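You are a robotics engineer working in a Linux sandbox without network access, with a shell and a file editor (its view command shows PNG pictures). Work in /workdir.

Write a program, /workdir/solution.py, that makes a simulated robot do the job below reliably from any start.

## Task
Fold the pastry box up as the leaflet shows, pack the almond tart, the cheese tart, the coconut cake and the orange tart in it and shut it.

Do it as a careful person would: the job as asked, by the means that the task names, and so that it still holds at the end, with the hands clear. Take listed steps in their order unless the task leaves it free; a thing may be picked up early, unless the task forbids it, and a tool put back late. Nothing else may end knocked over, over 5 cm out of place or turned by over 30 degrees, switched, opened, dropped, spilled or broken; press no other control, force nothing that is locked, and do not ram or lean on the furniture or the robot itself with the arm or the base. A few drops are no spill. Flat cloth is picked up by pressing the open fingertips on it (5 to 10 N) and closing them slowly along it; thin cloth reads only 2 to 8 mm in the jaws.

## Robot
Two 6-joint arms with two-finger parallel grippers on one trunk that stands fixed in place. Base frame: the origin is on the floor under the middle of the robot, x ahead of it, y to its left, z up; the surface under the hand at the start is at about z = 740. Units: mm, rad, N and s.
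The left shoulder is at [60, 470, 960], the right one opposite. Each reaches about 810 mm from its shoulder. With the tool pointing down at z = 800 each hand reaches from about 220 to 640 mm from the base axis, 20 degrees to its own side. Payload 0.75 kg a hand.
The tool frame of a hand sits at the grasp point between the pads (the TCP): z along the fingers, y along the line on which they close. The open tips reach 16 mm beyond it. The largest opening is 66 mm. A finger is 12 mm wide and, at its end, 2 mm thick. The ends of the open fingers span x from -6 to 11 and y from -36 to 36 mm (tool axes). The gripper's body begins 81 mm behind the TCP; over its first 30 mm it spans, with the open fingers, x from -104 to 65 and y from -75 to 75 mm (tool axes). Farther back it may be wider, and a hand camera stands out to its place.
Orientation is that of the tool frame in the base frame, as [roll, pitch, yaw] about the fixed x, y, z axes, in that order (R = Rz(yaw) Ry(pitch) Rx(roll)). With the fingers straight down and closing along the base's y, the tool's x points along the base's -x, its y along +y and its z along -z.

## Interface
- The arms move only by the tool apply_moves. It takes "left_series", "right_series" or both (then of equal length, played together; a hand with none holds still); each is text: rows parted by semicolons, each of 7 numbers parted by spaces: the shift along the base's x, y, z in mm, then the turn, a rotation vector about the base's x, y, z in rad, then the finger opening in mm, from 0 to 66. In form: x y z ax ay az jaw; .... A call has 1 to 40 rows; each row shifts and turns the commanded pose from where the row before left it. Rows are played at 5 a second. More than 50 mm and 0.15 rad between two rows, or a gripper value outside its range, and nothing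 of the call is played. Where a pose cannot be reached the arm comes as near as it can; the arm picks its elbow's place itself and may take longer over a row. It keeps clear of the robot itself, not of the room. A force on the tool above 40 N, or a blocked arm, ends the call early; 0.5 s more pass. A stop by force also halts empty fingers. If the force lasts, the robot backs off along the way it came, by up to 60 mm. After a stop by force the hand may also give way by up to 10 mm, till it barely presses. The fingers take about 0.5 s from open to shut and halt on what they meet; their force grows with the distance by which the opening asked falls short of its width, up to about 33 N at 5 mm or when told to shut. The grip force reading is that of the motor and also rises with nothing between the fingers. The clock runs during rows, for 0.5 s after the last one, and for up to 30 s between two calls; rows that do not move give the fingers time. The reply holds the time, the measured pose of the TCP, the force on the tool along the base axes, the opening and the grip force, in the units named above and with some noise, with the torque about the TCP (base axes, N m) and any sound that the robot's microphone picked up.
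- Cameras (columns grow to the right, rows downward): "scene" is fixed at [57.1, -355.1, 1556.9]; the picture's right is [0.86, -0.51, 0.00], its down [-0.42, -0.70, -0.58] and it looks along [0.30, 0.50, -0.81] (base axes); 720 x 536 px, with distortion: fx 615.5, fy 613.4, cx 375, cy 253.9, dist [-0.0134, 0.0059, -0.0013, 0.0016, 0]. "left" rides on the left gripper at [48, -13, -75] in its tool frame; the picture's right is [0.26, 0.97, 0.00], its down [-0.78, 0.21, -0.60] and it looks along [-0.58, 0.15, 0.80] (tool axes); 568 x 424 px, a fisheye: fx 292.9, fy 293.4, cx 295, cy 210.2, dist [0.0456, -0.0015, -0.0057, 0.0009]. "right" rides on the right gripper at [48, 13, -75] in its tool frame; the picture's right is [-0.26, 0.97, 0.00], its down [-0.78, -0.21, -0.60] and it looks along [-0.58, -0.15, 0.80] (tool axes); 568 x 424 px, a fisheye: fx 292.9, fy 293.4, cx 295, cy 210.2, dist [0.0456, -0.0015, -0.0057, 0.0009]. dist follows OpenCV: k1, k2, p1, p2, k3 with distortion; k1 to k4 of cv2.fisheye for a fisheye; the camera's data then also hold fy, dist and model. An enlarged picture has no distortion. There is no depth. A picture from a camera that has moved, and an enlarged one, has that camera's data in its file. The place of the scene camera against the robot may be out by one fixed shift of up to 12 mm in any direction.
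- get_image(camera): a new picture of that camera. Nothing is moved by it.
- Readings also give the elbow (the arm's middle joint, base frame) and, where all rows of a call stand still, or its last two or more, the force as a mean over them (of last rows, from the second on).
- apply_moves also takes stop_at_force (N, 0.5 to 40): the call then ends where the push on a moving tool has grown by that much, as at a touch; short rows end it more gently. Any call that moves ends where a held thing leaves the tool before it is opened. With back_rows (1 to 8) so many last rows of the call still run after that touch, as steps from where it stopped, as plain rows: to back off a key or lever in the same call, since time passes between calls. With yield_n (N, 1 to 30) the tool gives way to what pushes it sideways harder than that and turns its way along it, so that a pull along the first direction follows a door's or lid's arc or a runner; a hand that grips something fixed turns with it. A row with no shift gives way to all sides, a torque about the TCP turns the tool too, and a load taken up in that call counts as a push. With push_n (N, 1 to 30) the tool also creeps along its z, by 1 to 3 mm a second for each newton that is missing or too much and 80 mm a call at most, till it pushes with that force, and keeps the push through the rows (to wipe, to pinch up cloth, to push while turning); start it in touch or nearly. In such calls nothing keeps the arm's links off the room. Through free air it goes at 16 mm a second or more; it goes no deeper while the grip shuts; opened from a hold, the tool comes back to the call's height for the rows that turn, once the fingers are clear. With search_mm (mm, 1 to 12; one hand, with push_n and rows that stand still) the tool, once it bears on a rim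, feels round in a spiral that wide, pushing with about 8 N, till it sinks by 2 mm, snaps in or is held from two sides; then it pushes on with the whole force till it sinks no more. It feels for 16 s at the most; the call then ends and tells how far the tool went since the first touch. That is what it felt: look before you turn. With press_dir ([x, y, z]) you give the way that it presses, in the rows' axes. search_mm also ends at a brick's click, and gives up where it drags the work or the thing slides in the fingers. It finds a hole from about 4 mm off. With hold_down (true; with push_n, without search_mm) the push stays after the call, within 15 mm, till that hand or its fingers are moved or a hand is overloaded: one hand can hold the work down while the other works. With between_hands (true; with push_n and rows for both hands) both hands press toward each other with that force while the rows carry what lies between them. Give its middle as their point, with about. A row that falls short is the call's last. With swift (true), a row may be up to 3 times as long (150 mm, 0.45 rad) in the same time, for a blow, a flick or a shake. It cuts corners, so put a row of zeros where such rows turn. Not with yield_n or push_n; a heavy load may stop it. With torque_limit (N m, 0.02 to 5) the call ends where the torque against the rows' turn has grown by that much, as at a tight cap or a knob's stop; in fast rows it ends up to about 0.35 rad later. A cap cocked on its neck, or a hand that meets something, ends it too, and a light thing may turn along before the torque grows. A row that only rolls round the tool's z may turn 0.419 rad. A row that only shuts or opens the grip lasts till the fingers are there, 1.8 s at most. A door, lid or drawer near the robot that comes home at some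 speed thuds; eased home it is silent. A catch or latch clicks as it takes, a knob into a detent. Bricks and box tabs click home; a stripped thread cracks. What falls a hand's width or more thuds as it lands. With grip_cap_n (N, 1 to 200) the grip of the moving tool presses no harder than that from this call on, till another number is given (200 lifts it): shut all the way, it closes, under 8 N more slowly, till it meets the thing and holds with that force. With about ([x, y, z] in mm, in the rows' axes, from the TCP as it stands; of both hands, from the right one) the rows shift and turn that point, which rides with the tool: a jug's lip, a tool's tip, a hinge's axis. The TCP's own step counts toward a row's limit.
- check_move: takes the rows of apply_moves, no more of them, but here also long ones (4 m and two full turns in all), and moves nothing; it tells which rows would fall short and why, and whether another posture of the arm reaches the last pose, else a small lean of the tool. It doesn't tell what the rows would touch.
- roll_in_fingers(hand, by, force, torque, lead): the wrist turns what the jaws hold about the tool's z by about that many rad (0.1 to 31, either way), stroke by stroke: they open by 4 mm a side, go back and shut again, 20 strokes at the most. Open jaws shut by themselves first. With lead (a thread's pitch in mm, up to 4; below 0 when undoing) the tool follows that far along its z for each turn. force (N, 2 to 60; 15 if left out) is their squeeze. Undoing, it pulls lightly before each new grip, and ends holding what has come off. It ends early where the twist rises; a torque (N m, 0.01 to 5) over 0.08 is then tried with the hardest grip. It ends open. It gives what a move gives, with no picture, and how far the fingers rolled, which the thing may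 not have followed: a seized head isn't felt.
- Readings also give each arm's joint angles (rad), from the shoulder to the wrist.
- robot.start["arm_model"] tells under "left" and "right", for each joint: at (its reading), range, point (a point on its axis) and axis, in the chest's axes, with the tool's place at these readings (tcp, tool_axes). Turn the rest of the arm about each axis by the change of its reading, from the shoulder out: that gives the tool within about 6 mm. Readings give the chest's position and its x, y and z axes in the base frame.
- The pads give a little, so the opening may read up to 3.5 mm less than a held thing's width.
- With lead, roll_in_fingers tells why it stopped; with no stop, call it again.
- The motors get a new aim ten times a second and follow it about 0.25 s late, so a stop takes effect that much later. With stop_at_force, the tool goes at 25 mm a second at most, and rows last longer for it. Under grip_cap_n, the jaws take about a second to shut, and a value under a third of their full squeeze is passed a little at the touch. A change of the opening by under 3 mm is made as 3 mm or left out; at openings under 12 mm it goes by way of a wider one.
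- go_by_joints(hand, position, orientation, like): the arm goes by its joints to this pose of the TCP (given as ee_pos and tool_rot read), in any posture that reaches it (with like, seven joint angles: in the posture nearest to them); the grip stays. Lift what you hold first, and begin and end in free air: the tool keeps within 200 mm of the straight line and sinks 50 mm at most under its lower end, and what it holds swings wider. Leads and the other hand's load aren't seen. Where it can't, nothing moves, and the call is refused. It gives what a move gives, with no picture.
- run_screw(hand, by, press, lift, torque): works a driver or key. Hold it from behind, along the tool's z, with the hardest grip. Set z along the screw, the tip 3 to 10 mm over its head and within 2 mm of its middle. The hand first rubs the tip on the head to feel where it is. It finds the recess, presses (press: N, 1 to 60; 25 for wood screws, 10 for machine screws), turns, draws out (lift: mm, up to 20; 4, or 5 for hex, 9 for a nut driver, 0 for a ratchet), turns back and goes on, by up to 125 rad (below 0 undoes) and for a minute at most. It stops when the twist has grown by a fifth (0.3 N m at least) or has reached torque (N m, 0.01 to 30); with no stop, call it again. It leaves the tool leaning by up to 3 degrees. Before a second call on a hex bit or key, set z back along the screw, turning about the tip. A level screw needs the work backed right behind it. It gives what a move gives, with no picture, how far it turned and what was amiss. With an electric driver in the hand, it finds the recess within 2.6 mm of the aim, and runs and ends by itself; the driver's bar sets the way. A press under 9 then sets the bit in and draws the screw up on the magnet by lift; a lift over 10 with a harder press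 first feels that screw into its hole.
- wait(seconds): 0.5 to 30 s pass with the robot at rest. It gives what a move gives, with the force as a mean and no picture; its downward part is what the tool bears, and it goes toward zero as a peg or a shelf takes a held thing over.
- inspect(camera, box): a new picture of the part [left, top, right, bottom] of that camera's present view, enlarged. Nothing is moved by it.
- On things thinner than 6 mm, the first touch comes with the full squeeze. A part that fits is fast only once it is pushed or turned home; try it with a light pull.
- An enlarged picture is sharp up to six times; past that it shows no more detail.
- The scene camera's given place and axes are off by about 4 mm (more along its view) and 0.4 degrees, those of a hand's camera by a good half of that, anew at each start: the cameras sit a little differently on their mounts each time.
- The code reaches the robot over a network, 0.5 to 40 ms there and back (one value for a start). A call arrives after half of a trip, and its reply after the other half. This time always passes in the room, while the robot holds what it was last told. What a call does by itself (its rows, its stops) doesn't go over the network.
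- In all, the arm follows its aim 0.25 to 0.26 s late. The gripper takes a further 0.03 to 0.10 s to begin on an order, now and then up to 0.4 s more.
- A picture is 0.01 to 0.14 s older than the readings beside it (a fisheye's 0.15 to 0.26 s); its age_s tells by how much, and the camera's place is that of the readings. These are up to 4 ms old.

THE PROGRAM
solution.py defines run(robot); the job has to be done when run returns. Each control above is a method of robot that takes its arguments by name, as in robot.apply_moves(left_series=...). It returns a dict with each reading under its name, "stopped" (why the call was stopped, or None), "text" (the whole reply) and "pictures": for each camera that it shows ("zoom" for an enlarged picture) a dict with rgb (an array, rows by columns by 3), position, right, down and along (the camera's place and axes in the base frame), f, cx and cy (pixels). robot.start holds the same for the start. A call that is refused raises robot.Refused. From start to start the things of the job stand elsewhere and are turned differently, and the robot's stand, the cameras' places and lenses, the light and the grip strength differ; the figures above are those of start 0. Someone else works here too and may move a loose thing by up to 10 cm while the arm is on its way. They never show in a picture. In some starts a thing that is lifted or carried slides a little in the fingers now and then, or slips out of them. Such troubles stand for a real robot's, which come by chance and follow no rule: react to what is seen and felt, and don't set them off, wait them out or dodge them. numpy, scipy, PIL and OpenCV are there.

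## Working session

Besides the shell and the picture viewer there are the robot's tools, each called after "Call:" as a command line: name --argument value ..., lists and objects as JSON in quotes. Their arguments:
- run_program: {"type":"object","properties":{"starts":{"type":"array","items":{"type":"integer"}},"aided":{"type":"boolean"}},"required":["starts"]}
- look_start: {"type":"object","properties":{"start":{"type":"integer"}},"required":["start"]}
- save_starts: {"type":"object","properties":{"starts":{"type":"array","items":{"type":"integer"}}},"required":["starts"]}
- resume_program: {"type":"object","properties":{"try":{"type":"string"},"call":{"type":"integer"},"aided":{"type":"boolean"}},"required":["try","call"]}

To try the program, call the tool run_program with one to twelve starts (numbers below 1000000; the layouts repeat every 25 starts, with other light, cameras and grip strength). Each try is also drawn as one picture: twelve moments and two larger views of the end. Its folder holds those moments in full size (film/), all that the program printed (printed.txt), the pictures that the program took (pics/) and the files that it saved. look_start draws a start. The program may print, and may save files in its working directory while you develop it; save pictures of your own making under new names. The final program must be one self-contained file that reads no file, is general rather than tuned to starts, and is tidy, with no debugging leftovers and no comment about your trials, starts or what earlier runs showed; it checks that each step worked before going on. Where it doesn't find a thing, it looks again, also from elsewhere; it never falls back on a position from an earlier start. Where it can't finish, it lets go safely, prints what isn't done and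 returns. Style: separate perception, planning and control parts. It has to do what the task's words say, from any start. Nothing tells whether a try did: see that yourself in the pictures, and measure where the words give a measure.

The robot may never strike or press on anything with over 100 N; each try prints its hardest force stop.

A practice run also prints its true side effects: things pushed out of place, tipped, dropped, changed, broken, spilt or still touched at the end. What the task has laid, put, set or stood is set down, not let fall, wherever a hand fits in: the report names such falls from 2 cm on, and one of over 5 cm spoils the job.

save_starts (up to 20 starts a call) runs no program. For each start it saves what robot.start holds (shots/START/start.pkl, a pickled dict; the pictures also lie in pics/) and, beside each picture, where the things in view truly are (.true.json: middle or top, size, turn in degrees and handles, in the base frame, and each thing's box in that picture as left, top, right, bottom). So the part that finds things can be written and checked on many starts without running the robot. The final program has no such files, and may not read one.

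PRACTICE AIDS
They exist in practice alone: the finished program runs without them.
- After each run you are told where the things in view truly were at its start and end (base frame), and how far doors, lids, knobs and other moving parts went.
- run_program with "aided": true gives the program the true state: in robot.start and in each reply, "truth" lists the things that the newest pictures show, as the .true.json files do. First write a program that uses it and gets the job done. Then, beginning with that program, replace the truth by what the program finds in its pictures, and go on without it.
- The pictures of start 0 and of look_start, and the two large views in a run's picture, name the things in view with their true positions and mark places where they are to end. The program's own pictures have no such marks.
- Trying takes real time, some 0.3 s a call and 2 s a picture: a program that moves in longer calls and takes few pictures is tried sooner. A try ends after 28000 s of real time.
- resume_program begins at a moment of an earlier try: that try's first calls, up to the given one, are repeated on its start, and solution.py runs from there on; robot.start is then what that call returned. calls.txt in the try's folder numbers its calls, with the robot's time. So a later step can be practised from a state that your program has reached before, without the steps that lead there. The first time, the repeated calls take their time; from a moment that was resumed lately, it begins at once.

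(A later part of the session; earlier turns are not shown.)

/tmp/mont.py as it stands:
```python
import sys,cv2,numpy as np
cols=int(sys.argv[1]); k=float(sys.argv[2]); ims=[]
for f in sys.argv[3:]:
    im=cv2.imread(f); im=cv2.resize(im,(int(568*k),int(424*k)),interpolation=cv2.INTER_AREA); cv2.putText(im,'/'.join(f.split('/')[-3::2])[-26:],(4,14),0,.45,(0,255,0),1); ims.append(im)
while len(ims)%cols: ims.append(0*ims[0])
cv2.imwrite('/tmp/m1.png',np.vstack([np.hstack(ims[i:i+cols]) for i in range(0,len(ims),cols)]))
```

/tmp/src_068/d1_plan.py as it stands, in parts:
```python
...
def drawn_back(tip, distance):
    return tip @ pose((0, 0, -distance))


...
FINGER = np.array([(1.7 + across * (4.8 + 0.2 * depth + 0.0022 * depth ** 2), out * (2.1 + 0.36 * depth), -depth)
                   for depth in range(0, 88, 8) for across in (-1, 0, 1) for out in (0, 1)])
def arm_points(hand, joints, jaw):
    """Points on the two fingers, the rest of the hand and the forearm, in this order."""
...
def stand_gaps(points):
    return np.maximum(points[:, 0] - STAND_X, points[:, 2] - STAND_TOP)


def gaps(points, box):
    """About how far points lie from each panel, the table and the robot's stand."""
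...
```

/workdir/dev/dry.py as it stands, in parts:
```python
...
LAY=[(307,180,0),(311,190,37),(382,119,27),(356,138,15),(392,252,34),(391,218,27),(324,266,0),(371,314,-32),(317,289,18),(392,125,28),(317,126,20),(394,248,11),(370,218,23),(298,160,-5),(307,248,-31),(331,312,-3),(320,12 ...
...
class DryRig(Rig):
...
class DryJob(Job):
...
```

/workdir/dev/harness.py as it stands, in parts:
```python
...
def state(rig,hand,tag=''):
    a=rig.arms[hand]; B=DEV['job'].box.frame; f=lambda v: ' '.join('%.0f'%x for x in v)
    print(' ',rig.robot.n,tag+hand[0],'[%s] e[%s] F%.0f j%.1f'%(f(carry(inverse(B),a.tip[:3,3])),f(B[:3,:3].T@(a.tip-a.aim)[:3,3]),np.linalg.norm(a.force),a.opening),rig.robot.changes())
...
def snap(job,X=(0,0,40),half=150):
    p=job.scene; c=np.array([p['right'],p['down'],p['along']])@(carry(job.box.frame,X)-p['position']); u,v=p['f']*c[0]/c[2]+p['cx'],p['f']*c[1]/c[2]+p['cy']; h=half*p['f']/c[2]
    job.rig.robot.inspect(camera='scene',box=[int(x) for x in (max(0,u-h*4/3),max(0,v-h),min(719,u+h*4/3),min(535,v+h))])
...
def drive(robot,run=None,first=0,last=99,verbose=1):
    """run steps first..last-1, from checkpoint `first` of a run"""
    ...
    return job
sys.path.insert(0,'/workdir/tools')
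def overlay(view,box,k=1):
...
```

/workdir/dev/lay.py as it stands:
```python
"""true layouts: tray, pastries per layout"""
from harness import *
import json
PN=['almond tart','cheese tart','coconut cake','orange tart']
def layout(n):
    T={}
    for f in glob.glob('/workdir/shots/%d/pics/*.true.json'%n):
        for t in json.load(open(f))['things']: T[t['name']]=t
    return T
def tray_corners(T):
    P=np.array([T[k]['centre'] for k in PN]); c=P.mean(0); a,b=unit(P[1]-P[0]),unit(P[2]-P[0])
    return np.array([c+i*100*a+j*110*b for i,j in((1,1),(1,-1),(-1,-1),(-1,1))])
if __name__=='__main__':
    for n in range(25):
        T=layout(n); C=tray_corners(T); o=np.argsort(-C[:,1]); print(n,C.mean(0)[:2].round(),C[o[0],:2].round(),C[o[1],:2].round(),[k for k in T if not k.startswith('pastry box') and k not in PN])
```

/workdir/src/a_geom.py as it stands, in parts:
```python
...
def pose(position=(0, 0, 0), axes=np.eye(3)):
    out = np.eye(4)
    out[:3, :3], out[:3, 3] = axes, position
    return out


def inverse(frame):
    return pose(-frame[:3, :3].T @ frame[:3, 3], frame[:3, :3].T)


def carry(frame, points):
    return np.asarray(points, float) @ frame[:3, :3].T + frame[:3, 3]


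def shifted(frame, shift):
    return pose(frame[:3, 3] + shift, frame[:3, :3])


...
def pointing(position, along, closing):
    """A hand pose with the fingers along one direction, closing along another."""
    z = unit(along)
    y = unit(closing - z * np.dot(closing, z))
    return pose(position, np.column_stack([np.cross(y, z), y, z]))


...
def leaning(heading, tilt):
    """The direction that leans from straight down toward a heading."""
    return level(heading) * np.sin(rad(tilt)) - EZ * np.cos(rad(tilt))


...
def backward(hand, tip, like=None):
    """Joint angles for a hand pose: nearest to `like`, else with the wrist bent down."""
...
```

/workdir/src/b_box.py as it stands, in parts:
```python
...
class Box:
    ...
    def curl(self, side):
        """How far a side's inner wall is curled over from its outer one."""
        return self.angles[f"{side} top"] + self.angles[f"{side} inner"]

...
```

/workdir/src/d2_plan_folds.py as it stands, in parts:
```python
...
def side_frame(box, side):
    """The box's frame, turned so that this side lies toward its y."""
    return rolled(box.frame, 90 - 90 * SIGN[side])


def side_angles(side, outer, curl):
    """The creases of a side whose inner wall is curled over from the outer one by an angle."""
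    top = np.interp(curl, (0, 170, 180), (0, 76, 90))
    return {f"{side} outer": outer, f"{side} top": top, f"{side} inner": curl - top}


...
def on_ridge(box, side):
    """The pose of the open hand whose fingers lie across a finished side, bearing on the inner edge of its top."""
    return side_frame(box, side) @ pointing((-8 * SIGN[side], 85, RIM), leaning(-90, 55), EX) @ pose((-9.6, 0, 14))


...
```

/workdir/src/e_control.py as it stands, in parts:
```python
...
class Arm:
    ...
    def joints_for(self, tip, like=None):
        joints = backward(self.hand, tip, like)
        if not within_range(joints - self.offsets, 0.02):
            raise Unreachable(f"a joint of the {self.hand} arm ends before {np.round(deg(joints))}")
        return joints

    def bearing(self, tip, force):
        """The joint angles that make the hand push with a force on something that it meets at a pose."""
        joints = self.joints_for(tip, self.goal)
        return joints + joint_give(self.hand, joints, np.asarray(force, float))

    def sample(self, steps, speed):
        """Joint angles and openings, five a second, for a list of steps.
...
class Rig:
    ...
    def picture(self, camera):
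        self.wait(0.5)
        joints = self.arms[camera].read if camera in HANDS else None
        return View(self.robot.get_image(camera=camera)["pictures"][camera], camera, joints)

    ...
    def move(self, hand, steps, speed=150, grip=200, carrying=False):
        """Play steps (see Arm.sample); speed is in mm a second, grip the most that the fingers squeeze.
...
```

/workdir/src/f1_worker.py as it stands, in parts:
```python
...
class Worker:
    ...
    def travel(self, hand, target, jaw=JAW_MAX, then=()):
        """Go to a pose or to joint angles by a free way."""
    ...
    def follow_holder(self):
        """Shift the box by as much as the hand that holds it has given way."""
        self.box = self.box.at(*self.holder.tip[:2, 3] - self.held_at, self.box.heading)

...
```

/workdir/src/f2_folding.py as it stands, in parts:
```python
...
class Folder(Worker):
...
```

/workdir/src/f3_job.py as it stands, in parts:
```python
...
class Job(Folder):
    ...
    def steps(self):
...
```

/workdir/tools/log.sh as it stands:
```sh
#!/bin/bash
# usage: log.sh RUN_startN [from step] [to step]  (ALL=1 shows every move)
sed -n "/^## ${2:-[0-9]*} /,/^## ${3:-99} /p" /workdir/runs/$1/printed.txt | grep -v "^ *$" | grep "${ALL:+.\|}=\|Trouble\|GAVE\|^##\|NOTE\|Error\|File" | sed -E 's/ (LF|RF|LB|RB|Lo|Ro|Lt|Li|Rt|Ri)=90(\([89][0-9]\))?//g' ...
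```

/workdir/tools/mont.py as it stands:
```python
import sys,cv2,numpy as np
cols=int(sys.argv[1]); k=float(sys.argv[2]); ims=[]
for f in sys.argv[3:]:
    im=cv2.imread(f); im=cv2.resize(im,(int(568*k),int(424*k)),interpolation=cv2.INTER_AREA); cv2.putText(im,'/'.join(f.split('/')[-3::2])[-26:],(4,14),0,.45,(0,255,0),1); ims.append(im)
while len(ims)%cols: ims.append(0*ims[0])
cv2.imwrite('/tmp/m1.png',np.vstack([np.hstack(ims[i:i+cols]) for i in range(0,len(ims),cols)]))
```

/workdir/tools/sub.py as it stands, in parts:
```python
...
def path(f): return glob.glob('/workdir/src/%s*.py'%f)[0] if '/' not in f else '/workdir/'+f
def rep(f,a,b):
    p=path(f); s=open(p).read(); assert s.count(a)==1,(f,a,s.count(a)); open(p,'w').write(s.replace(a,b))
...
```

```bash
cd /workdir && python3 tools/sides.py 074 | cut -c1-220; ALL=1 W=130 tools/log.sh 074_start16 8 9 | tail -22; for s in 11 12 14 16 18 21; do echo $s $(sed -n '/^## 8 /,$p' runs/074_start$s/printed.txt | grep -v LOOK | grep -o "^## [0-9]*\|Lt=[0-9.]*" | tr -d ' #' | tail -22); done
```

```text
074/10 L mi33 z19,j25,98/61 z23,j11,69/107 z23,j8,71/109 z20,j9,79/101 CLICK
074/10 R mi34 z19,j28,99/57 z21,j8,69/111 CLICK
074/11 L mi29 z17,j27,98/60 z19,j21,91/73 z23,j18,80/88^2 z26,j12,69/106^4 z19,j8,73/107 z18,j8,76/105 CLICK
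074/11 R mi34 z20,j25,99/59 z20,j18,81/87 z22,j9,70/110 z22,j9,70/110 z20,j9,74/106 CLICK
074/12 L mi41 z19,j26,99/60 z21,j8,71/109 CLICK
074/12 R mi41 z18,j27,99/59 z20,j9,71/110 z20,j9,71/110 CLICK
074/14 L mi31 z18,j28,99/59 z21,j8,71/109 z20,j9,71/109 CLICK
074/14 R mi34 z18,j27,99/58 z21,j8,74/107 z20,j8,74/107 z20,j8,74/107 z19,j9,79/101 CLICK
074/16 L mi33 z19,j27,99/59 z21,j13,70/104 z23,j9,72/108 CLICK
074/16 R mi33 z19,j27,99/58 z22,j9,71/110 CLICK
074/18 L mi38 z21,j27,99/58 z28,j20,87/78^3 z31,j16,79/90^4 z34,j15,75/97^5 z25,j15,75/97 z23,j16,75/97 z20,j16,75/97 z15,j16,75/97 z15,j40,76/82
074/18 R mi34 z19,j26,99/59 z22,j14,73/100 z23,j9,71/109 CLICK
074/19 L mi32 z18,j26,99/60 z21,j8,70/110 z21,j8,72/108 CLICK
074/19 R mi36 z17,j26,99/60 z20,j8,70/110 CLICK
074/21 L mi36 z18,j26,99/60 z22,j8,71/109 z21,j9,73/107 CLICK
074/21 R mi37 z18,j25,99/60 z22,j8,70/110 z21,j8,70/110 z21,j8,70/110 z21,j8,72/108 CLICK
  258 l [-37 147 71] e[4 14 3] F14 j2.3 RF=-9.4 Lo=36.9 Lt=33.7 Li=11.3
  259 l [-39 132 65] e[2 15 -1] F15 j2.3 box=(379,262,743,-5,1) F=88.3 Lo=29.0 Lt=73.6 Li=5.5 Ro=0.6
  260 l [-36 143 57] e[-1 -15 -2] F10 j2.7 box=(381,260,744,-6,2) RF=-6.8 Lo=20.0 Lt=69.1 Li=13.8
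  261 l [-35 141 48] e[1 -17 -1] F10 j2.9 Lo=12.2 Li=33.4
  262 l [-38 135 65] e[-1 -1 -2] F12 j2.1 box=(379,262,742,-5,1) F=87.1 Lo=31.1 Lt=57.3 Li=22.8
  263 l [-39 116 83] e[-2 -0 -3] F13 j2.1 RF=-8.5 Lo=54.8 Lt=41.8 Li=16.4
  264 l [-44 166 108] e[-0 -1 -2] F8 j30.0 Lo=23.4 Lt=36.2 Li=13.6
  267 l [-23 129 59] e[2 3 -1] F12 j47.3 B=88.9 RB=-27.9 Lo=56.3 Lt=52.6 Li=17.6
  268 l [-23 80 54] e[2 2 0] F12 j53.4.0.0.4 Lt=57.7 Li=19.3
  269 l [-24 72 41] e[1 -1 0] F5 j46.9 Lt=86.6 Li=26.9
  270 l [-23 81 19] e[2 -1 2] F9 j27.0 Lt=99.2 Li=59.0
  271 l [-25 88 21] e[0 -2 1] F11 j12.7 Lt=70.5 Li=104.3
  272 l [-26 91 23] e[-1 1 -2] F16 j8.6 box=(377,263,742,-4,0) RF=-9.8 Lt=72.1 Li=108.0
  call 273 NOTE None ['heard: click, click']
  273 l [-25 90 19] e[0 0 1] F6 j9.1 Lt=80.5 Li=99.8
  274 l [-25 89 19] e[0 -1 1] F2 j40.3 
  275 l [-26 88 88] e[-1 -2 -1] F9 j40.3 
  278 l [-8 71 63] e[19 -9 21] F26 j65.9 box=(380,260,741,-6,0) RF=-8.1 Li=97.9
  279 l [-8 69 103] e[0 1 -1] F13 j65.9 box=(380,259,745,-7,3) F=89.6 RF=-5.9
  288 LOOK 0.82 [375.5 261.   -8.9] [380. 260.  -8.] F=92(90) B=88 lid=2 RF=-16(-13) RB=-30(-28) 1.1s
== ck 9 call 288 t 541.5
## 9 turning the box round
11 Lt=54.7 Lt=59.9 Lt=89.7 Lt=98.1 Lt=90.6 Lt=79.8 Lt=69.3 Lt=72.9 Lt=75.5 Lt=80.2 Lt=84.4 9 10 11 12 13 14 15 16 17 18 19
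12 Lt=65.8 Lt=57.9 Lt=47.2 Lt=40.0 Lt=62.1 Lt=60.2 Lt=78.6 Lt=98.9 Lt=70.9 Lt=80.3 Lt=81.9 9 10 11 12 13 14 15 16 17 18 19
14 Lt=74.1 Lt=63.0 Lt=50.3 Lt=39.3 Lt=61.5 Lt=63.3 Lt=89.6 Lt=98.8 Lt=71.4 Lt=80.0 Lt=81.4 9 10 11 12 13 14 15 16 17 18 19
16 Lt=57.3 Lt=41.8 Lt=36.2 Lt=52.6 Lt=57.7 Lt=86.6 Lt=99.2 Lt=70.5 Lt=72.1 Lt=80.5 9 Lt=81.7 10 11 12 13 14 15 16 17 18 19
18 Lt=84.4 Lt=98.7 Lt=87.0 Lt=78.9 Lt=74.8 Lt=76.3 Lt=70.2 Lt=72.4 Lt=76.7 Lt=79.4 Lt=83.2 9 10 11 12 13 14 15 16 17 18 19
21 Lt=58.5 Lt=45.1 Lt=38.3 Lt=57.9 Lt=59.4 Lt=86.1 Lt=98.6 Lt=70.7 Lt=72.9 Lt=80.7 Lt=82.8 9 10 11 12 13 14 15 16 17 18 19
```

```bash
cd /workdir && for s in 10 11 12 14 16 19 21; do for st in 8 11; do ALL=1 W=120 tools/log.sh 074_start$s $st $((st+1)) | grep -v LOOK | grep " l \[" | tail -2 | head -1; done; done
```

```text
  270 l [-9 71 59] e[17 -9 17] F30 j64.2 Lt=95.0 Li=84.3
  359 l [-5 -70 58] e[-18 13 22] F30 j63.4 Rt=95.0 Ri=84.3
  280 l [-7 74 61] e[20 -6 20] F24 j65.9 Lt=84.4 Li=94.9 Ro=0.7
  373 l [-5 -71 58] e[-18 12 21] F29 j62.9 Rt=94.9 Ri=84.4
  273 l [-7 72 62] e[19 -9 21] F25 j65.8 Lt=81.9 Li=97.3
  362 l [-5 -70 60] e[-19 13 23] F31 j63.4 Rt=95.0 Ri=84.3
  303 l [-6 72 62] e[21 -9 21] F28 j65.5 box=(374,253,741,-8,0) Lt=81.4 Li=97.8
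  394 l [-7 -68 58] e[-20 15 21] F30 j63.7 box=(360,188,741,165,0) Rt=95.0 Ri=84.3
  278 l [-8 71 63] e[19 -9 21] F26 j65.9 box=(380,260,741,-6,0) RF=-8.1 Li=97.9
  368 l [-9 -68 60] e[-22 15 23] F29 j62.5 Rt=95.0 Ri=84.3
  266 l [-9 70 59] e[18 -10 17] F31 j64.7 Lt=95.1 Li=84.3 Lw=-0.8
  354 l [-7 -68 60] e[-20 14 22] F35 j64.0 box=(355,189,741,167,0) Rt=95.1 Ri=84.2
  269 l [-7 72 62] e[19 -8 20] F23 j66.0 Lt=82.8 Li=96.4
  361 l [-7 -70 60] e[-20 13 23] F31 j64.1 box=(364,187,741,165,0) Rt=95.0 Ri=84.3 Rw=-1.5
```

```bash
cd /workdir && cat > tools/press.py <<'EOF'
import sys,re,glob
for run in sys.argv[1:]:
  for f in sorted(glob.glob('/workdir/runs/%s_*/printed.txt'%run)):
    st={}; step=0; hist=[]
    for l in open(f):
        if l.startswith('## '): 
            if step==8 and len(hist)>1: print(f.split('/')[-2],*[' '.join('%s=%s'%(k,h.get(k)) for k in ('F','B','lid','Lo','Lt','Li','LF','LB','box'))+' |' for h in hist[-2:-1]],'after F',hist[-1].get('F'),hist[-1].get('box'))
            step=int(l.split()[1])
        if 'LOOK' in l: continue
        st.update(re.findall(r'(\w+)=(\S+)',l))
        if step==8 and ' l [' in l: hist.append(dict(st))
EOF
python3 tools/press.py 072 073 074 | cut -c1-170
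```

```text
072_start17 F=87.7 B=87.7 lid=1.4 Lo=90.4 Lt=95.1 Li=84.3 LF=90.0 LB=89.3 box=(363,268,742,-7,0) | after F 87.7 (363,268,742,-7,0)
072_start4 F=88.0 B=88.0 lid=None Lo=90.4 Lt=95.0 Li=84.3 LF=89.2 LB=90.2 box=(364,265,742,-9,0) | after F 88.0 (364,265,742,-9,0)
072_start6 F=86.8 B=87.2 lid=1.5 Lo=90.4 Lt=95.1 Li=84.3 LF=89.8 LB=89.6 box=(362,270,742,-7,0) | after F 86.8 (362,270,742,-7,0)
072_start8 F=87.8 B=88.5 lid=None Lo=90.4 Lt=83.2 Li=96.1 LF=89.2 LB=89.6 box=(361,262,741,-7,0) | after F 90.1 (362,261,745,-8,3)
073_start1 F=87.4 B=88.8 lid=-0.7 Lo=90.4 Lt=93.6 Li=85.8 LF=90.1 LB=90.1 box=(367,248,742,-3,0) | after F 87.4 (367,248,742,-3,0)
073_start10 F=88.3 B=87.9 lid=None Lo=89.4 Lt=95.0 Li=84.3 LF=89.6 LB=89.6 box=(361,255,742,-8,0) | after F 88.3 (361,255,742,-8,0)
073_start13 F=87.1 B=87.5 lid=1.3 Lo=90.4 Lt=95.0 Li=84.3 LF=90.0 LB=89.6 box=(381,263,742,-5,0) | after F 87.1 (381,263,742,-5,0)
073_start4 F=86.9 B=87.8 lid=-1.6 Lo=90.3 Lt=95.0 Li=84.3 LF=90.0 LB=89.5 box=(373,261,741,-7,0) | after F 86.9 (373,261,741,-7,0)
073_start5 F=87.1 B=87.8 lid=-1.2 Lo=90.4 Lt=95.0 Li=84.3 LF=89.3 LB=89.0 box=(363,254,742,-5,0) | after F 87.1 (363,254,742,-5,0)
073_start8 F=87.7 B=87.5 lid=-1.1 Lo=89.8 Lt=95.0 Li=84.4 LF=89.6 LB=90.1 box=(366,260,742,-7,0) | after F 87.7 (366,260,742,-7,0)
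074_start10 F=88.3 B=87.6 lid=None Lo=90.4 Lt=95.0 Li=84.3 LF=90.0 LB=90.0 box=(358,252,741,-7,0) | after F 88.3 (358,252,741,-7,0)
074_start11 F=87.8 B=87.7 lid=None Lo=90.3 Lt=84.4 Li=94.9 LF=90.0 LB=89.4 box=(361,255,742,-8,1) | after F 89.6 (362,253,745,-9,3)
074_start12 F=87.8 B=87.7 lid=1.5 Lo=90.4 Lt=81.9 Li=97.3 LF=90.0 LB=89.6 box=(365,256,742,-8,0) | after F 87.8 (365,256,742,-8,0)
074_start14 F=88.1 B=87.6 lid=1.4 Lo=90.4 Lt=81.4 Li=97.8 LF=90.0 LB=90.3 box=(374,253,741,-8,0) | after F 89.9 (376,252,744,-9,2)
074_start16 F=87.1 B=88.9 lid=1.3 Lo=90.4 Lt=80.5 Li=97.9 LF=90.0 LB=90.0 box=(380,260,741,-6,0) | after F 89.6 (380,259,745,-7,3)
074_start18 F=87.8 B=90.4 lid=1.3 Lo=90.3 Lt=83.2 Li=96.1 LF=90.0 LB=89.1 box=(352,261,741,0,0) | after F 89.5 (353,259,746,-1,3)
074_start19 F=88.0 B=87.6 lid=1.3 Lo=90.4 Lt=95.1 Li=84.3 LF=90.0 LB=88.9 box=(378,260,742,-7,0) | after F 88.0 (378,260,742,-7,0)
074_start21 F=86.8 B=88.0 lid=1.4 Lo=89.7 Lt=82.8 Li=96.4 LF=90.0 LB=89.6 box=(380,259,742,-6,0) | after F 89.9 (380,257,745,-7,3)
```

```bash
cd /workdir && grep "== ck 8" runs/074_start16/printed.txt && cat > solution.py <<'EOF'
import sys; sys.path.insert(0,'/workdir/dev')
from harness import *
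@guarded
def run(robot):
    def press(self, side):
        self.follow_holder()
        ridge = on_ridge(self.box, side)
        self.travel("left", shifted(ridge, 28 * EZ), then=[shifted(ridge, 8 * EZ)])
        state(self.rig,'left'); print(self.box.place)
        for f in (2,8,15):
            self.rig.move("left", [self.left.bearing(ridge, -f * EZ)], 30); print(self.left.force)
        snap(self); self.rig.picture('left'); self.rig.picture('right')
        self.rig.move("left", [self.left.joints_for(ridge)])
        self.rig.move("left", [shifted(ridge, 15 * EZ)])
        self.rig.move("left", [shifted(ridge, 40 * EZ)])
        snap(self)
        self.rig.move("left", [drawn_back(shifted(ridge, 40 * EZ),80)])
    Folder.press_side=press
    job=drive(robot,'074_start16',8,9)
EOF
```

```text
== ck 8 call 240 t 451.2
```

Call:
resume_program --try "074_start16" --call 240 --aided true

```text
start 16: the program ran to its end; ended at 599 s after 87 calls; force stops 1, the hardest at 40 N; side effects: none; picture: runs/075_start16/film.png
truly, at the start (base frame, mm): pastry box middle [320.0, 123.0, 741.0], turned -83.0 degrees; almond tart middle [280.0, -298.0, 755.0], turned 96.0 degrees; pastry box inside top [324.0, 124.0, 743.0], turned -83.0 degrees; cheese tart middle [370.0, -289.0, 755.0], turned 136.0 degrees; coconut cake middle [270.0, -198.0, 755.0], turned 176.0 degrees; orange tart middle [359.0, -189.0, 755.0], turned -144.0 degrees; small baking tray middle [320.0, -244.0, 745.0], turned 6.0 degrees; pastry box right outer wall middle [335.0, 0.0, 741.0], turned to 0.0 degrees (shut 90.0, open 0.0); pastry box right front ear middle [239.0, -7.0, 741.0], turned to -0.0 degrees (shut 90.0, open 0.0); pastry box right wall top middle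 [339.0, -34.0, 741.0], turned to 0.0 degrees (shut 90.0, open 0.0); pastry box right inner wall middle [343.0, -67.0, 741.0], turned to 0.0 degrees (shut 90.0, open 0.0); pastry box front wall middle [224.0, 112.0, 741.0], turned to 0.0 degrees (shut 90.0, open 0.0); pastry box right back ear middle [429.0, 16.0, 741.0], turned to 0.0 degrees (shut 90.0, open 0.0); pastry box back wall middle [417.0, 135.0, 741.0], turned to -0.0 degrees (shut 90.0, open 0.0); red staff t-shirt middle [388.0, -487.0, 784.0], its own corners (two of the hem, then the upper outer ends) [[379.0, -393.0, 744.0], [407.0, -497.0, 742.0], [258.0, -406.0, 752.0], [447.0, -417.0, 741.0]], the middle of its top edge [355.0, -598.0, 745.0], 12% lying open; pastry box left front ear middle [211.0, 231.0, 741.0], turned to -0.0 degrees (shut 90.0, open 0.0)
truly, at the end (base frame, mm): pastry box middle [377.0, 265.0, 741.0], turned -95.0 degrees; almond tart middle [280.0, -298.0, 755.0], turned 96.0 degrees; pastry box inside top [381.0, 265.0, 743.0], turned -95.0 degrees; cheese tart middle [370.0, -289.0, 755.0], turned 136.0 degrees; coconut cake middle [270.0, -198.0, 755.0], turned 176.0 degrees; orange tart middle [359.0, -189.0, 755.0], turned -144.0 degrees; pastry box left wall top middle [385.0, 355.0, 802.0], turned to 93.9 degrees (shut 90.0, open 0.0); pastry box left front ear middle [347.0, 358.0, 772.0], turned to 89.6 degrees (shut 90.0, open 0.0); pastry box left lid wing middle [451.0, 364.0, 869.0], turned to 0.4 degrees (shut 90.0, open 0.0); pastry box tuck flap middle [441.0, 259.0, 959.0], turned to 0.0 degrees (shut 90.0, open 0.0); pastry box front wall middle [310.0, 271.0, 772.0], turned to 88.5 degrees (shut 90.0, open 0.0); pastry box left outer wall middle [385.0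, 358.0, 772.0], turned to 89.6 degrees (shut 90.0, open 0.0); pastry box left inner wall middle [384.0, 351.0, 772.0], turned to 85.4 degrees (shut 90.0, open 0.0); pastry box lid middle [442.0, 259.0, 867.0], turned to 0.7 degrees (shut 90.0, open 0.0); pastry box left back ear middle [421.0, 352.0, 771.0], turned to 89.6 degrees (shut 90.0, open 0.0); pastry box back wall middle [443.0, 259.0, 772.0], turned to 90.1 degrees (shut 90.0, open 0.0)
truly, parts that move: pastry box right outer wall turns from 90 (shut) to 0 (open) degrees: 0 at the start, -1.2 to 1.8 on the way, 0.6 at the end; pastry box right front ear turns from 90 (shut) to 0 (open) degrees: -0 at the start, -35.7 to 1.3 on the way, -13.3 at the end; pastry box right wall top turns from 90 (shut) to 0 (open) degrees: 0 at the start, -0.2 to 0.4 on the way, 0.3 at the end; pastry box right inner wall turns from 90 (shut) to 0 (open) degrees: 0 at the start, 0 to 0.8 on the way, 0.2 at the end; pastry box front wall turns from 90 (shut) to 0 (open) degrees: 0 at the start, 0 to 150.1 on the way, 88.5 at the end; pastry box right back ear turns from 90 (shut) to 0 (open) degrees: 0 at the start, -55.9 to 0.3 on the way, -27.7 at the end; pastry box back wall turns from 90 (shut) to 0 (open) degrees: -0 at the start, -0.1 to 155.3 on the way, 90.1 at the end; pastry box left front ear turns from 90 (shut) to 0 (open) degrees: -0 at the start, -36.4 to 149 on the way, 89.6 at the end
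```

```bash
cd /workdir && ALL=1 W=130 tools/log.sh 075_start16 8 9 | tail -52; grep "^\[" runs/075_start16/printed.txt; ls runs/075_start16/pics | grep png | tail -12
```

```text
  252 l [-37 179 28] e[-0 2 -1] F14 j65.9 Lo=1.4
  253 r [-69 -75 45] e[4 26 55] F31 j2.5 box=(381,266,743,-6,1) F=85.5 RF=-9.0 Lo=6.6 Lt=3.3 Li=2.9
  254 l [-36 170 58] e[1 0 -2] F13 j65.9 Lo=16.4 Lt=8.3 Li=7.4
  255 l [-37 170 59] e[0 1 -1] F9 j4.2 Lo=31.0
  256 l [-36 169 59] e[1 -1 -1] F4 j2.1 Lt=10.5 Li=10.4
  257 l [-35 165 63] e[5 15 2] F14 j2.1 Lo=34.0
  258 l [-37 148 71] e[3 15 2] F13 j2.3 Lt=38.0
  259 l [-40 129 65] e[2 13 -1] F14 j2.3 box=(379,262,743,-5,2) F=88.4 Lo=29.0 Lt=76.1 Li=5.0
  260 l [-36 143 58] e[-1 -16 -1] F8 j2.9 box=(381,260,744,-6,2) Lo=19.1 Lt=70.5 Li=13.2 Ro=0.6
  261 l [-34 141 47] e[1 -17 -2] F10 j2.9 RF=-7.2 Lo=10.9 Li=32.8
  262 l [-37 134 66] e[-0 -2 -2] F12 j2.1 box=(380,261,742,-6,1) F=87.1 Lo=30.5 Lt=58.8 Li=21.8
  263 l [-38 115 84] e[-1 -1 -2] F11 j2.1 RF=-8.8 Lo=54.1 Lt=43.7 Li=15.7
  264 l [-44 167 109] e[0 -0 -1] F8 j30.0 Lo=23.0 Lt=37.5 Li=13.4
  267 l [-24 129 59] e[1 3 -1] F13 j48.3 B=88.8 RB=-27.7 Lo=55.0 Lt=54.8 Li=17.2
  268 l [-24 78 54] e[1 1 1] F12 j54.3.0.0.4 Lt=58.0
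  269 l [-23 72 43] e[2 -1 2] F5 j46.2 Lt=86.9 Li=26.5
  270 l [-23 81 19] e[2 -1 2] F8 j27.4 Lt=99.0 Li=58.4
  271 l [-24 90 22] e[1 0 1] F11 j8.6 Lt=71.0 Li=109.1
  call 272 NOTE None ['heard: click, click']
  272 l [-24 90 20] e[1 -0 2] F9 j9.3 Lt=80.3 Li=100.0
  273 l [-25 89 20] e[-0 -1 2] F3 j40.3 
  274 l [-27 87 89] e[-2 -3 -0] F10 j40.3 
  276 l [10 71 94] e[18 3 22] F35 j65.7 lid=-0.8 Lw=-4.2
(np.float64(376.8795952430788), np.float64(259.9224405512641), np.float64(-7.0816346948428945))
  call 277 NOTE stopped in row 2 (left hand): the force on the tool passed its limit at 40 N (the readings []
Trouble in folding the left side: a move ended early (stopped in row 2 (left hand): the force on the tool passed its limit at 40 N
  278 l [12 72 92] e[0 0 -0] F7 j65.7 box=(378,261,742,-5,0) Lw=-5.4
  279 l [13 89 113] e[2 -1 3] F8 j65.7 Lw=-1.5
  280 l [10 108 131] e[1 -0 3] F8 j65.7 RF=-10.3
  281 l [8 125 147] e[0 -1 2] F8 j65.7 
  282 r [-67 -63 61] e[1 9 22] F13 j31.9 box=(380,264,741,-5,0) RF=-13.5
  283 r [-69 -77 79] e[-1 9 19] F28 j31.9 
  284 r [-70 -93 98] e[-1 8 17] F23 j31.9 
  285 r [-69 -108 121] e[-0 8 19] F21 j31.9 
  295 LOOK 0.85 [375.9 265.4  -5.8] [380. 264.  -5.] F=90(88) B=88 LF=89 RF=-16(-14) LB=88 RB=-30(-28) Lo=91 Lt=74(80) 5.3s
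  299 r [-69 -71 46] e[-2 1 -0] F5 j2.7 F=88.6
  300 r [-74 -73 45] e[-1 27 55] F28 j2.7 box=(374,265,746,-3,4)
  303 l [83 160 175] e[-1 -0 -3] F14 j0.0 B=90.8 lid=1.3 Lw=0.1
  305 l [-6 70 72] e[2 2 0] F9 j65.7 box=(376,259,742,-4,0) F=87.3 RF=-10.1 Lw=1.4
(np.float64(370.0714711149296), np.float64(262.3745823076206), np.float64(-5.834328591413643))
  306 l [-7 70 64] e[3 0 4] F13 j65.4 
[-4.8  1.4 11.8]
  307 l [-8 70 62] e[9 -4 10] F18 j64.4 Lt=92.4 Li=86.9
[ 3.4 -4.3 17.6]
  308 l [-8 71 62] e[17 -9 20] F26 j64.4 Lt=93.7 Li=85.6
[ 3.3 -9.7 23.5]
  314 l [-4 69 66] e[4 1 2] F4 j65.7 
  315 l [-6 68 79] e[2 0 0] F13 j65.7 
  316 l [-7 67 104] e[1 -1 0] F13 j65.7 box=(376,259,744,-5,2) F=88.5 RF=-8.6
  318 l [-5 134 150] e[3 1 0] F8 j65.7 
  327 LOOK 0.86 [373.3 265.8  -5.5] [377. 265.  -5.] F=90(88) B=92 lid=-2(1) RF=-16(-13) RB=-30(-28) 1.6s
== ck 9 call 327 t 598.9
[-4.8  1.4 11.8]
[ 3.4 -4.3 17.6]
[ 3.3 -9.7 23.5]
279_left.png
335_left.png
338_left.png
353_zoom.png
355_left.png
357_right.png
361_zoom.png
368_left.png
372_left.png
```

```bash
cd /workdir && sed -n 1,75p src/d1_plan.py; tools/py tools/mont.py 2 0.8 runs/075_start16/pics/353_zoom.png runs/075_start16/pics/357_right.png
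```

```text
# ---------------------------------------------------------------------------
# Planning: where the hands go to look, and ways that keep them clear of things
# ---------------------------------------------------------------------------

PARKED = {"left": rad([-10, -22, 105, 0, 85, 0]), "right": rad([15, -10, 90, 0, 90, 0])}
EYE = {"left": vec(45.5, -13, -91), "right": vec(45.5, 13, -91)}

# Swing and tilt of the fingers, their spin (degrees), and the camera's distance.
CALIBRATION_GAZES = {
    "left": [(-75, 50, 30, 450), (-60, 45, 90, 400), (-60, 40, 60, 360), (-105, 30, -15, 390),
             (-30, 15, -45, 360), (30, 25, -90, 350), (90, 35, -90, 350), (150, 5, 60, 320)],
    "right": [(-15, 40, 90, 400), (-30, 30, 60, 450), (45, 45, -30, 450), (45, 50, -45, 420),
              (30, 50, -60, 450), (30, 40, -60, 440)],
}
FOLDING_GAZES = [(-70, 40, 20, 370), (-20, 12, -20, 370), (-110, 28, -10, 390), (-50, 45, 60, 420)]
PACKING_GAZES = [(-15, 30, -15, 330), (35, 30, 35, 330), (10, 20, 0, 400), (60, 25, 60, 400)]
# Where in the box's frame the cameras go when it faces away from the robot.
FAR_EYES = [("left", (-130, -170, 290)), ("right", (-130, 190, 270)), ("right", (-40, 260, 270)), ("left", (-30, -250, 290))]
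TRAY_TARGETS = [(420, -180), (330, -120), (520, -120), (340, -290), (520, -290), (420, 20)]


def bearing_from(hand, point):
    """The heading of the arm's plane when it reaches for a point."""
    return deg(np.arctan2(*(point - SHOULDER[hand])[1::-1]))


def gaze(hand, target, swing, tilt, spin, distance):
    """The hand pose from which its camera sees a target between the fingertips."""
    heading = bearing_from(hand, target)
    return (pointing(target, leaning(heading + swing, tilt), level(heading + 90 + spin))
            @ pose(unit(EYE[hand]) * distance - EYE[hand]))


def reachable(hand, tip):
    try:
        joints = backward(hand, tip)
    except Unreachable:
        return False
    return within_range(joints, JOINT_MARGIN) and min(joints[2], joints[4]) > rad(20)


def watching(hand, eye, target):
    """The most upright pose of a hand whose camera sees a target from a place."""
    for tilt in range(0, 51, 10):
        along = leaning(bearing_from(hand, eye), tilt)
        tip = pointing(eye, along, np.cross(target - eye, along)) @ pose(-EYE[hand])
        if reachable(hand, tip):
            break
    return tip


def box_gazes(box):
    """Hands and their poses for looking into the box, whichever way it faces."""
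    if abs(wrap(rad(box.heading))) < rad(52):
        gazes = [("left", gaze("left", box.frame[:3, 3] + (0, 30, 20), *spec)) for spec in FOLDING_GAZES]
    elif abs(wrap(rad(box.heading))) < rad(120):
        gazes = [("right", gaze("right", carry(box.frame, (20, 0, 50)), *spec)) for spec in PACKING_GAZES]
    else:
        gazes = [(hand, watching(hand, *carry(box.frame, [eye, (40, 0, 100)]))) for hand, eye in FAR_EYES]
    return [(hand, tip) for hand, tip in gazes if reachable(hand, tip)]


def table_gaze(target):
    """The right hand's pose for looking down on the table about a point."""
    for tilt in (-8, 4, 16, 28):
        tip = gaze("right", vec(*target[:2], TABLE), 0, tilt, 0, 430)
        if reachable("right", tip):
            break
    return tip


def drawn_back(tip, distance):
    return tip @ pose((0, 0, -distance))
```

View /tmp/m1.png

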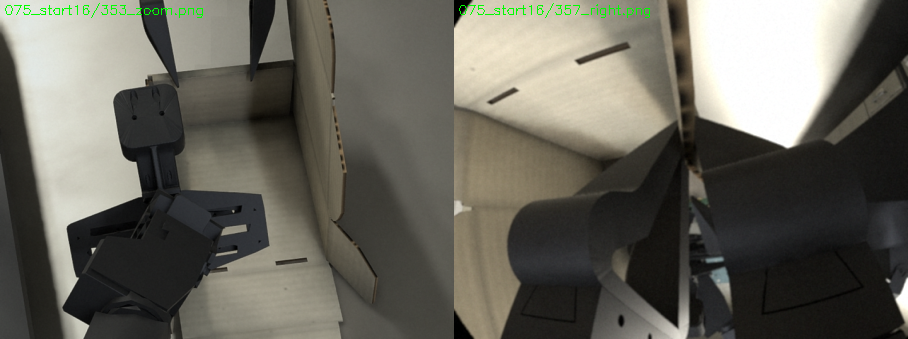

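```bash
cd /workdir && sed -n 75,146p src/d1_plan.py; cat > /tmp/c.py <<'EOF'
from harness import *
A={'back':90,'front':90,**side_angles('left',90,180),'left front ear':90,'left back ear':90}
for side,place,extra in(('left',LEFT_SIDE_PLACE,{}),('right',RIGHT_SIDE_PLACE,{**side_angles('right',90,180),'right front ear':90,'right back ear':90})):
    box=Box(*place,{**A,**extra})
    for x,jaw in((-8,66),(-28,66),(-28,40)):
        t=side_frame(box, side) @ pointing((x * SIGN[side], 85, RIM), leaning(-90, 55), EX) @ pose((-9.6, 0, 14))
        out=[]
        for dz in(28,14,0):
            q=backward('left',shifted(t,dz*EZ)); P=arm_points('left',q,jaw); L=carry(inverse(box.frame),P); m=(np.abs(L[:,1])<150)
            out.append((round(gaps(P[2*len(FINGER):],box).min()),round(L[m,0].max()),round(stand_gaps(P).min())))
        print(side,x,jaw,out,deg(q))
EOF
tools/py /tmp/c.py
```

```text
def block(low, high, step=14):
    """Points on the faces of a block."""
    sides = [np.linspace(a, b, 2 + int((b - a) / step)) for a, b in zip(low, high)]
    grid = np.stack(np.meshgrid(*sides, indexing="ij"), -1)
    shell = np.ones(grid.shape[:3], bool)
    shell[1:-1, 1:-1, 1:-1] = False
    return grid[shell]


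HAND_BODY = {hand: np.vstack([block((-23, -75, -113), (18, 75, -88)), block((-107, -21, -146), (-47, 21, -97)),
                              block(EYE[hand] - 12.5, EYE[hand] + 12.5), block((-37, -35, -236), (33, 35, -113), 20)])
             for hand in HANDS}
FINGER = np.array([(1.7 + across * (4.8 + 0.2 * depth + 0.0022 * depth ** 2), out * (2.1 + 0.36 * depth), -depth)
                   for depth in range(0, 88, 8) for across in (-1, 0, 1) for out in (0, 1)])


def arm_points(hand, joints, jaw):
    """Points on the two fingers, the rest of the hand and the forearm, in this order."""
    elbow, wrist, tip = arm_frames(hand, joints)
    finger = FINGER + (0, jaw / 2, 0)
    side = unit(np.cross(wrist - elbow, EZ))
    under = unit(np.cross(side, wrist - elbow))
    forearm = [np.linspace(wrist, elbow, 16) + 28 * way for way in (side, -side, under, -under)]
    return np.vstack([carry(tip, np.vstack([finger, finger * (1, -1, 1), HAND_BODY[hand]])), *forearm])


def stand_gaps(points):
    return np.maximum(points[:, 0] - STAND_X, points[:, 2] - STAND_TOP)


def gaps(points, box):
    """About how far points lie from each panel, the table and the robot's stand."""
    out = []
    for panel, frame in zip(PANELS.values(), box.stacked_frames()):
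        local = carry(inverse(frame), points)
        out.append(np.hypot(np.maximum(panel.outside(local), 0), local[:, 2] - CARD / 2) - CARD / 2)
    return np.array(out + [points[:, 2] - TABLE, stand_gaps(points)])


def route(hand, start, goal, jaw, box, other_arm):
    """Joint angles to pass through so that the arm keeps clear of the box, the table, the stand and the other arm's points."""
    other = KDTree(other_arm)

    def room(joints):
        points = arm_points(hand, joints, jaw)
        return min(gaps(points, box).min(), other.query(points[::2], distance_upper_bound=60)[0].min() - 20)

    def free(a, b):
        count = 3 + int(np.abs((b - a) * JOINT_LEVERS).sum() / 22)
        least = min(14, room(a) - 2, room(b) - 2)
        return all(room(joints) > least for joints in np.linspace(a, b, count)[1:-1])

    def detours(joints):
        tip = forward(hand, joints)
        for back, up in ((0, 0), (40, 50), (60, 120), (0, 200), (40, 260)):
            try:
                there = backward(hand, shifted(drawn_back(tip, back), EZ * up), joints)
            except Unreachable:
                continue
            if not up or within_range(there, 0.12) and free(joints, there):
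                yield there

    if free(start, goal):
        return [goal]
    ways = [[a, b] for a in detours(start) for b in detours(goal)]
    ways += [[a, PARKED[hand], b] for a, b in ways]
    ways.sort(key=lambda way: np.abs(np.diff([start, *way, goal], axis=0) * JOINT_LEVERS).sum())
    for way in ways:
        if all(free(a, b) for a, b in zip(way, way[1:])):
            return way + [goal]
    raise Unreachable(f"no free way for the {hand} arm")
left -8 66 [(-1, 67, 109), (-1, 67, 109), (-1, 67, 109)] [  -8.2   26.8  127.9   65.8   62.5 -151.6]
left -28 66 [(18, 47, 89), (18, 47, 89), (18, 47, 89)] [  -8.9   25.1  132.2   66.5   61.6 -154.4]
left -28 40 [(18, 47, 89), (18, 47, 89), (18, 47, 89)] [  -8.9   25.1  132.2   66.5   61.6 -154.4]
right -8 66 [(-1, 67, 141), (-1, 67, 141), (-1, 67, 141)] [   6.8   32.6  114.1   61.6   66.4 -143.9]
right -28 66 [(18, 47, 160), (18, 47, 160), (18, 47, 160)] [   7.3   34.8  109.3   61.    67.4 -141.2]
right -28 40 [(18, 47, 160), (18, 47, 160), (18, 47, 160)] [   7.3   34.8  109.3   61.    67.4 -141.2]
```

```bash
cd /workdir && cat > /tmp/e1.py <<'EOF'
import sys; sys.path.insert(0,'/workdir/tools')
from sub import *
rep('d2','pointing((-8 * SIGN[side], 85, RIM)','pointing((-28 * SIGN[side], 85, RIM)')
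rep('f2','self.travel("left", shifted(ridge, 28 * EZ), then=','self.travel("left", shifted(ridge, 28 * EZ), 40, then=')
EOF
python3 /tmp/e1.py; sed -n 22,62p dev/dry.py
```

```text
        if d<(45 if V['on'] else 12): warn+=' ARMS %.0f'%d
        if V['on']:
            c=min(clearance(hand,q,j,s.job.box) for q,j in sm)[1]
            print('  ',who,hand[0],len(sm),deg(qs[-1]).round().astype(int),c[:90],warn)
        elif warn: print('  ',who,hand[0],deg(qs[-1]).round().astype(int),warn)
        a.goal=a.read=sm[-1][0]; a.jaw=sm[-1][1]; a.opening=max(a.jaw,2)
class DryJob(Job):
    def __init__(s,lay):
        s.rig=DryRig(); s.rig.job=s; s.left,s.right=s.rig.arms.values(); s.box=Box(*lay); s.packed={}; s.clicks_before={}; s.unsure=[]; s.taken_at=None; s.place=None; s.put=None
    def view(s,hand): s.rig.time+=.5
    def survey(s): s.view_from('right',table_gaze(TRAY_TARGETS[0])); return {k:vec(*s.T[k]['centre'][:2],PASTRY_TOP) for k in PASTRIES if k not in s.packed}
    def has_pastry(s): return True
    def put_in(s,spot): Job.put_in(s,spot); s.put=spot
    def newly_packed(s):
        s.view_from('right',inside_gaze(s.box)); p,s.put=s.put,None
        return p and (spot_top(s.box,p),p)
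from lay import layout,tray_corners
H.find_pastries=lambda v,top,r:[top]
H.follow_box=lambda views,box,unsure:(box,1)
H.stands_still=lambda *a:True
H.note=lambda *a:None
if __name__=='__main__':
    a=sys.argv[1:]; first=int(a[0]); 
    for l in [int(x) for x in a[1:]] or range(25):
        job=DryJob(LAY[l]); job.T=layout(l); C=tray_corners(job.T); H.find_tray=lambda *a:np.linspace(C,np.roll(C,1,0),12).reshape(-1,3); print('layout',l)
        try:
            for i,(name,step) in list(enumerate(job.steps()))[1:(2 if first<0 else 99)]:
                V['on']=0<first<=i
                if V['on']: print('##',i,name,'t=%.0f'%job.rig.time)
                step()
        except Failed as e: print('FAILED',name,e,[f.name for f in traceback.extract_tb(e.__traceback__)][2:])
    print('t',job.rig.time)
```

```bash
cd /workdir && cat > dev/bodygap.py <<'EOF'
from dry import *
import dry
old=DryRig.move; OUT={}
def move(s,hand,steps,speed=150,grip=200,**k):
    a=s.arms[hand]; sm=a.sample(steps,speed); f=sys._getframe(1)
    while f.f_code.co_name in('travel','take','let_go','pinch','settle','carry_pastry'): f=f.f_back
    names=list(PANELS)+['table','stand']
    for q,j in sm:
        P=arm_points(hand,q,j); n=len(FINGER); keep=np.r_[FINGER[:,2]<-45,FINGER[:,2]<-45,np.ones(len(P)-2*n,bool)]
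        g=gaps(P[keep],s.job.box).min(1)
        for nm,x in zip(names,g):
            if x<8: k_=(STEP[0],f.f_code.co_name,hand[0]); OUT.setdefault(k_,{}); OUT[k_][nm]=min(round(x),OUT[k_].get(nm,99))
    if sm: a.goal=a.read=sm[-1][0]; a.jaw=sm[-1][1]; a.opening=max(a.jaw,2); s.clicks+=1
DryRig.move=move; STEP=[0]
l=int(sys.argv[1]); job=DryJob(LAY[l]); job.T=layout(l); C=tray_corners(job.T); H.find_tray=lambda *a:np.linspace(C,np.roll(C,1,0),12).reshape(-1,3)
job.clicked=lambda side: sys._getframe(1).f_code.co_name!='fold_side' or job.box.curl(side)>100
for i,(name,step) in list(enumerate(job.steps()))[1:]: STEP[0]=i; step()
for k,v in OUT.items(): print(k,v)
EOF
tools/py dev/bodygap.py 14
```

```text
(1, 'press_down', 'r') {'right back ear': 0, 'right wing': 2, 'right outer': 0, 'table': -11, 'floor': 5, 'back': 6, 'lid': 8, 'right top': 2, 'right inner': 6}
(1, 'held_down', 'r') {'right back ear': 1, 'right wing': 2, 'right outer': 1, 'table': -1}
(2, 'press_down', 'r') {'table': 5}
(2, 'raise_wall', 'l') {'left wing': 6}
(3, 'press_down', 'r') {'table': 5}
(3, 'square_wall', 'l') {'left wing': -1, 'lid': -1, 'back': 4, 'left back ear': 3, 'tuck': 3}
(4, 'slide_box', 'l') {'left wing': 2}
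(5, 'press_down', 'r') {'table': 4}
(6, 'press_down', 'r') {'right inner': 6, 'table': 3}
(6, 'square_wall', 'l') {'lid': -1, 'tuck': 4}
(7, 'press_down', 'r') {'right inner': 6, 'table': 3}
(7, 'fold_back_ear', 'l') {'left wing': 1}
(7, 'fold_front_ear', 'l') {'left wing': -1, 'lid': -1, 'tuck': 4}
(7, 'view_from', 'l') {'lid': 7}
(8, 'held_down', 'r') {'right front ear': 1, 'front': -1}
(8, 'press_down', 'r') {'right front ear': -1}
(8, 'fork_side', 'r') {'right front ear': -1}
(8, 'curl_side', 'l') {'left wing': 6, 'lid': 6}
(8, 'roll_side', 'l') {'left inner': -1, 'left front ear': 3, 'front': 4}
(8, 'pinch_side', 'l') {'front': 4, 'left front ear': -1}
(9, 'slide_box', 'l') {'left top': 8, 'lid': -1, 'left wing': -1, 'tuck': 0}
(10, 'held_down', 'r') {'left top': -1, 'left inner': 0, 'front': -1, 'left front ear': 0, 'left outer': -1}
(10, 'press_down', 'r') {'front': -1, 'left front ear': -1, 'left top': -1, 'left inner': -1, 'left outer': -1}
(10, 'fold_back_ear', 'l') {'right wing': 7, 'front': 7, 'lid': 7}
(11, 'held_down', 'r') {'left top': 2, 'left inner': 1, 'front': 1, 'left front ear': 0, 'left outer': -1}
(11, 'press_down', 'r') {'front': -1, 'left front ear': -1, 'left top': -1, 'left inner': -1, 'left outer': -1}
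(11, 'fork_side', 'r') {'front': -1, 'left front ear': 0, 'left outer': -1, 'left top': -1, 'left inner': 0}
(11, 'roll_side', 'l') {'right inner': -1, 'right front ear': 7}
(11, 'pinch_side', 'l') {'right front ear': 7}
(12, 'fold_wing', 'l') {'tuck': 0, 'lid': 0, 'right wing': 0}
(12, 'fold_wing', 'r') {'lid': 1, 'tuck': 0, 'left wing': 1}
(13, 'held_down', 'r') {'left wing': 3, 'left top': 1, 'left inner': 0, 'front': 0, 'left front ear': 0, 'left outer': -1}
(13, 'press_down', 'r') {'front': -1, 'left front ear': -1, 'left wing': 2, 'left top': 1, 'left inner': 0, 'left outer': -1}
(13, 'fold_tuck', 'l') {'tuck': 0, 'lid': 4, 'right wing': 4}
(14, 'slide_box', 'l') {'right wing': -1, 'lid': -1, 'tuck': 3}
(15, 'set_down', 'r') {'front': 4, 'right top': 4, 'right inner': 4}
(16, 'set_down', 'r') {'front': 4, 'left top': 4, 'left inner': 4}
(17, 'set_down', 'r') {'right top': 7, 'right inner': 7}
(18, 'set_down', 'r') {'front': 4, 'left top': 6, 'left inner': 6}
(19, 'tuck_in', 'r') {'tuck': -1}
(19, 'press_lid', 'r') {'tuck': -1}
```

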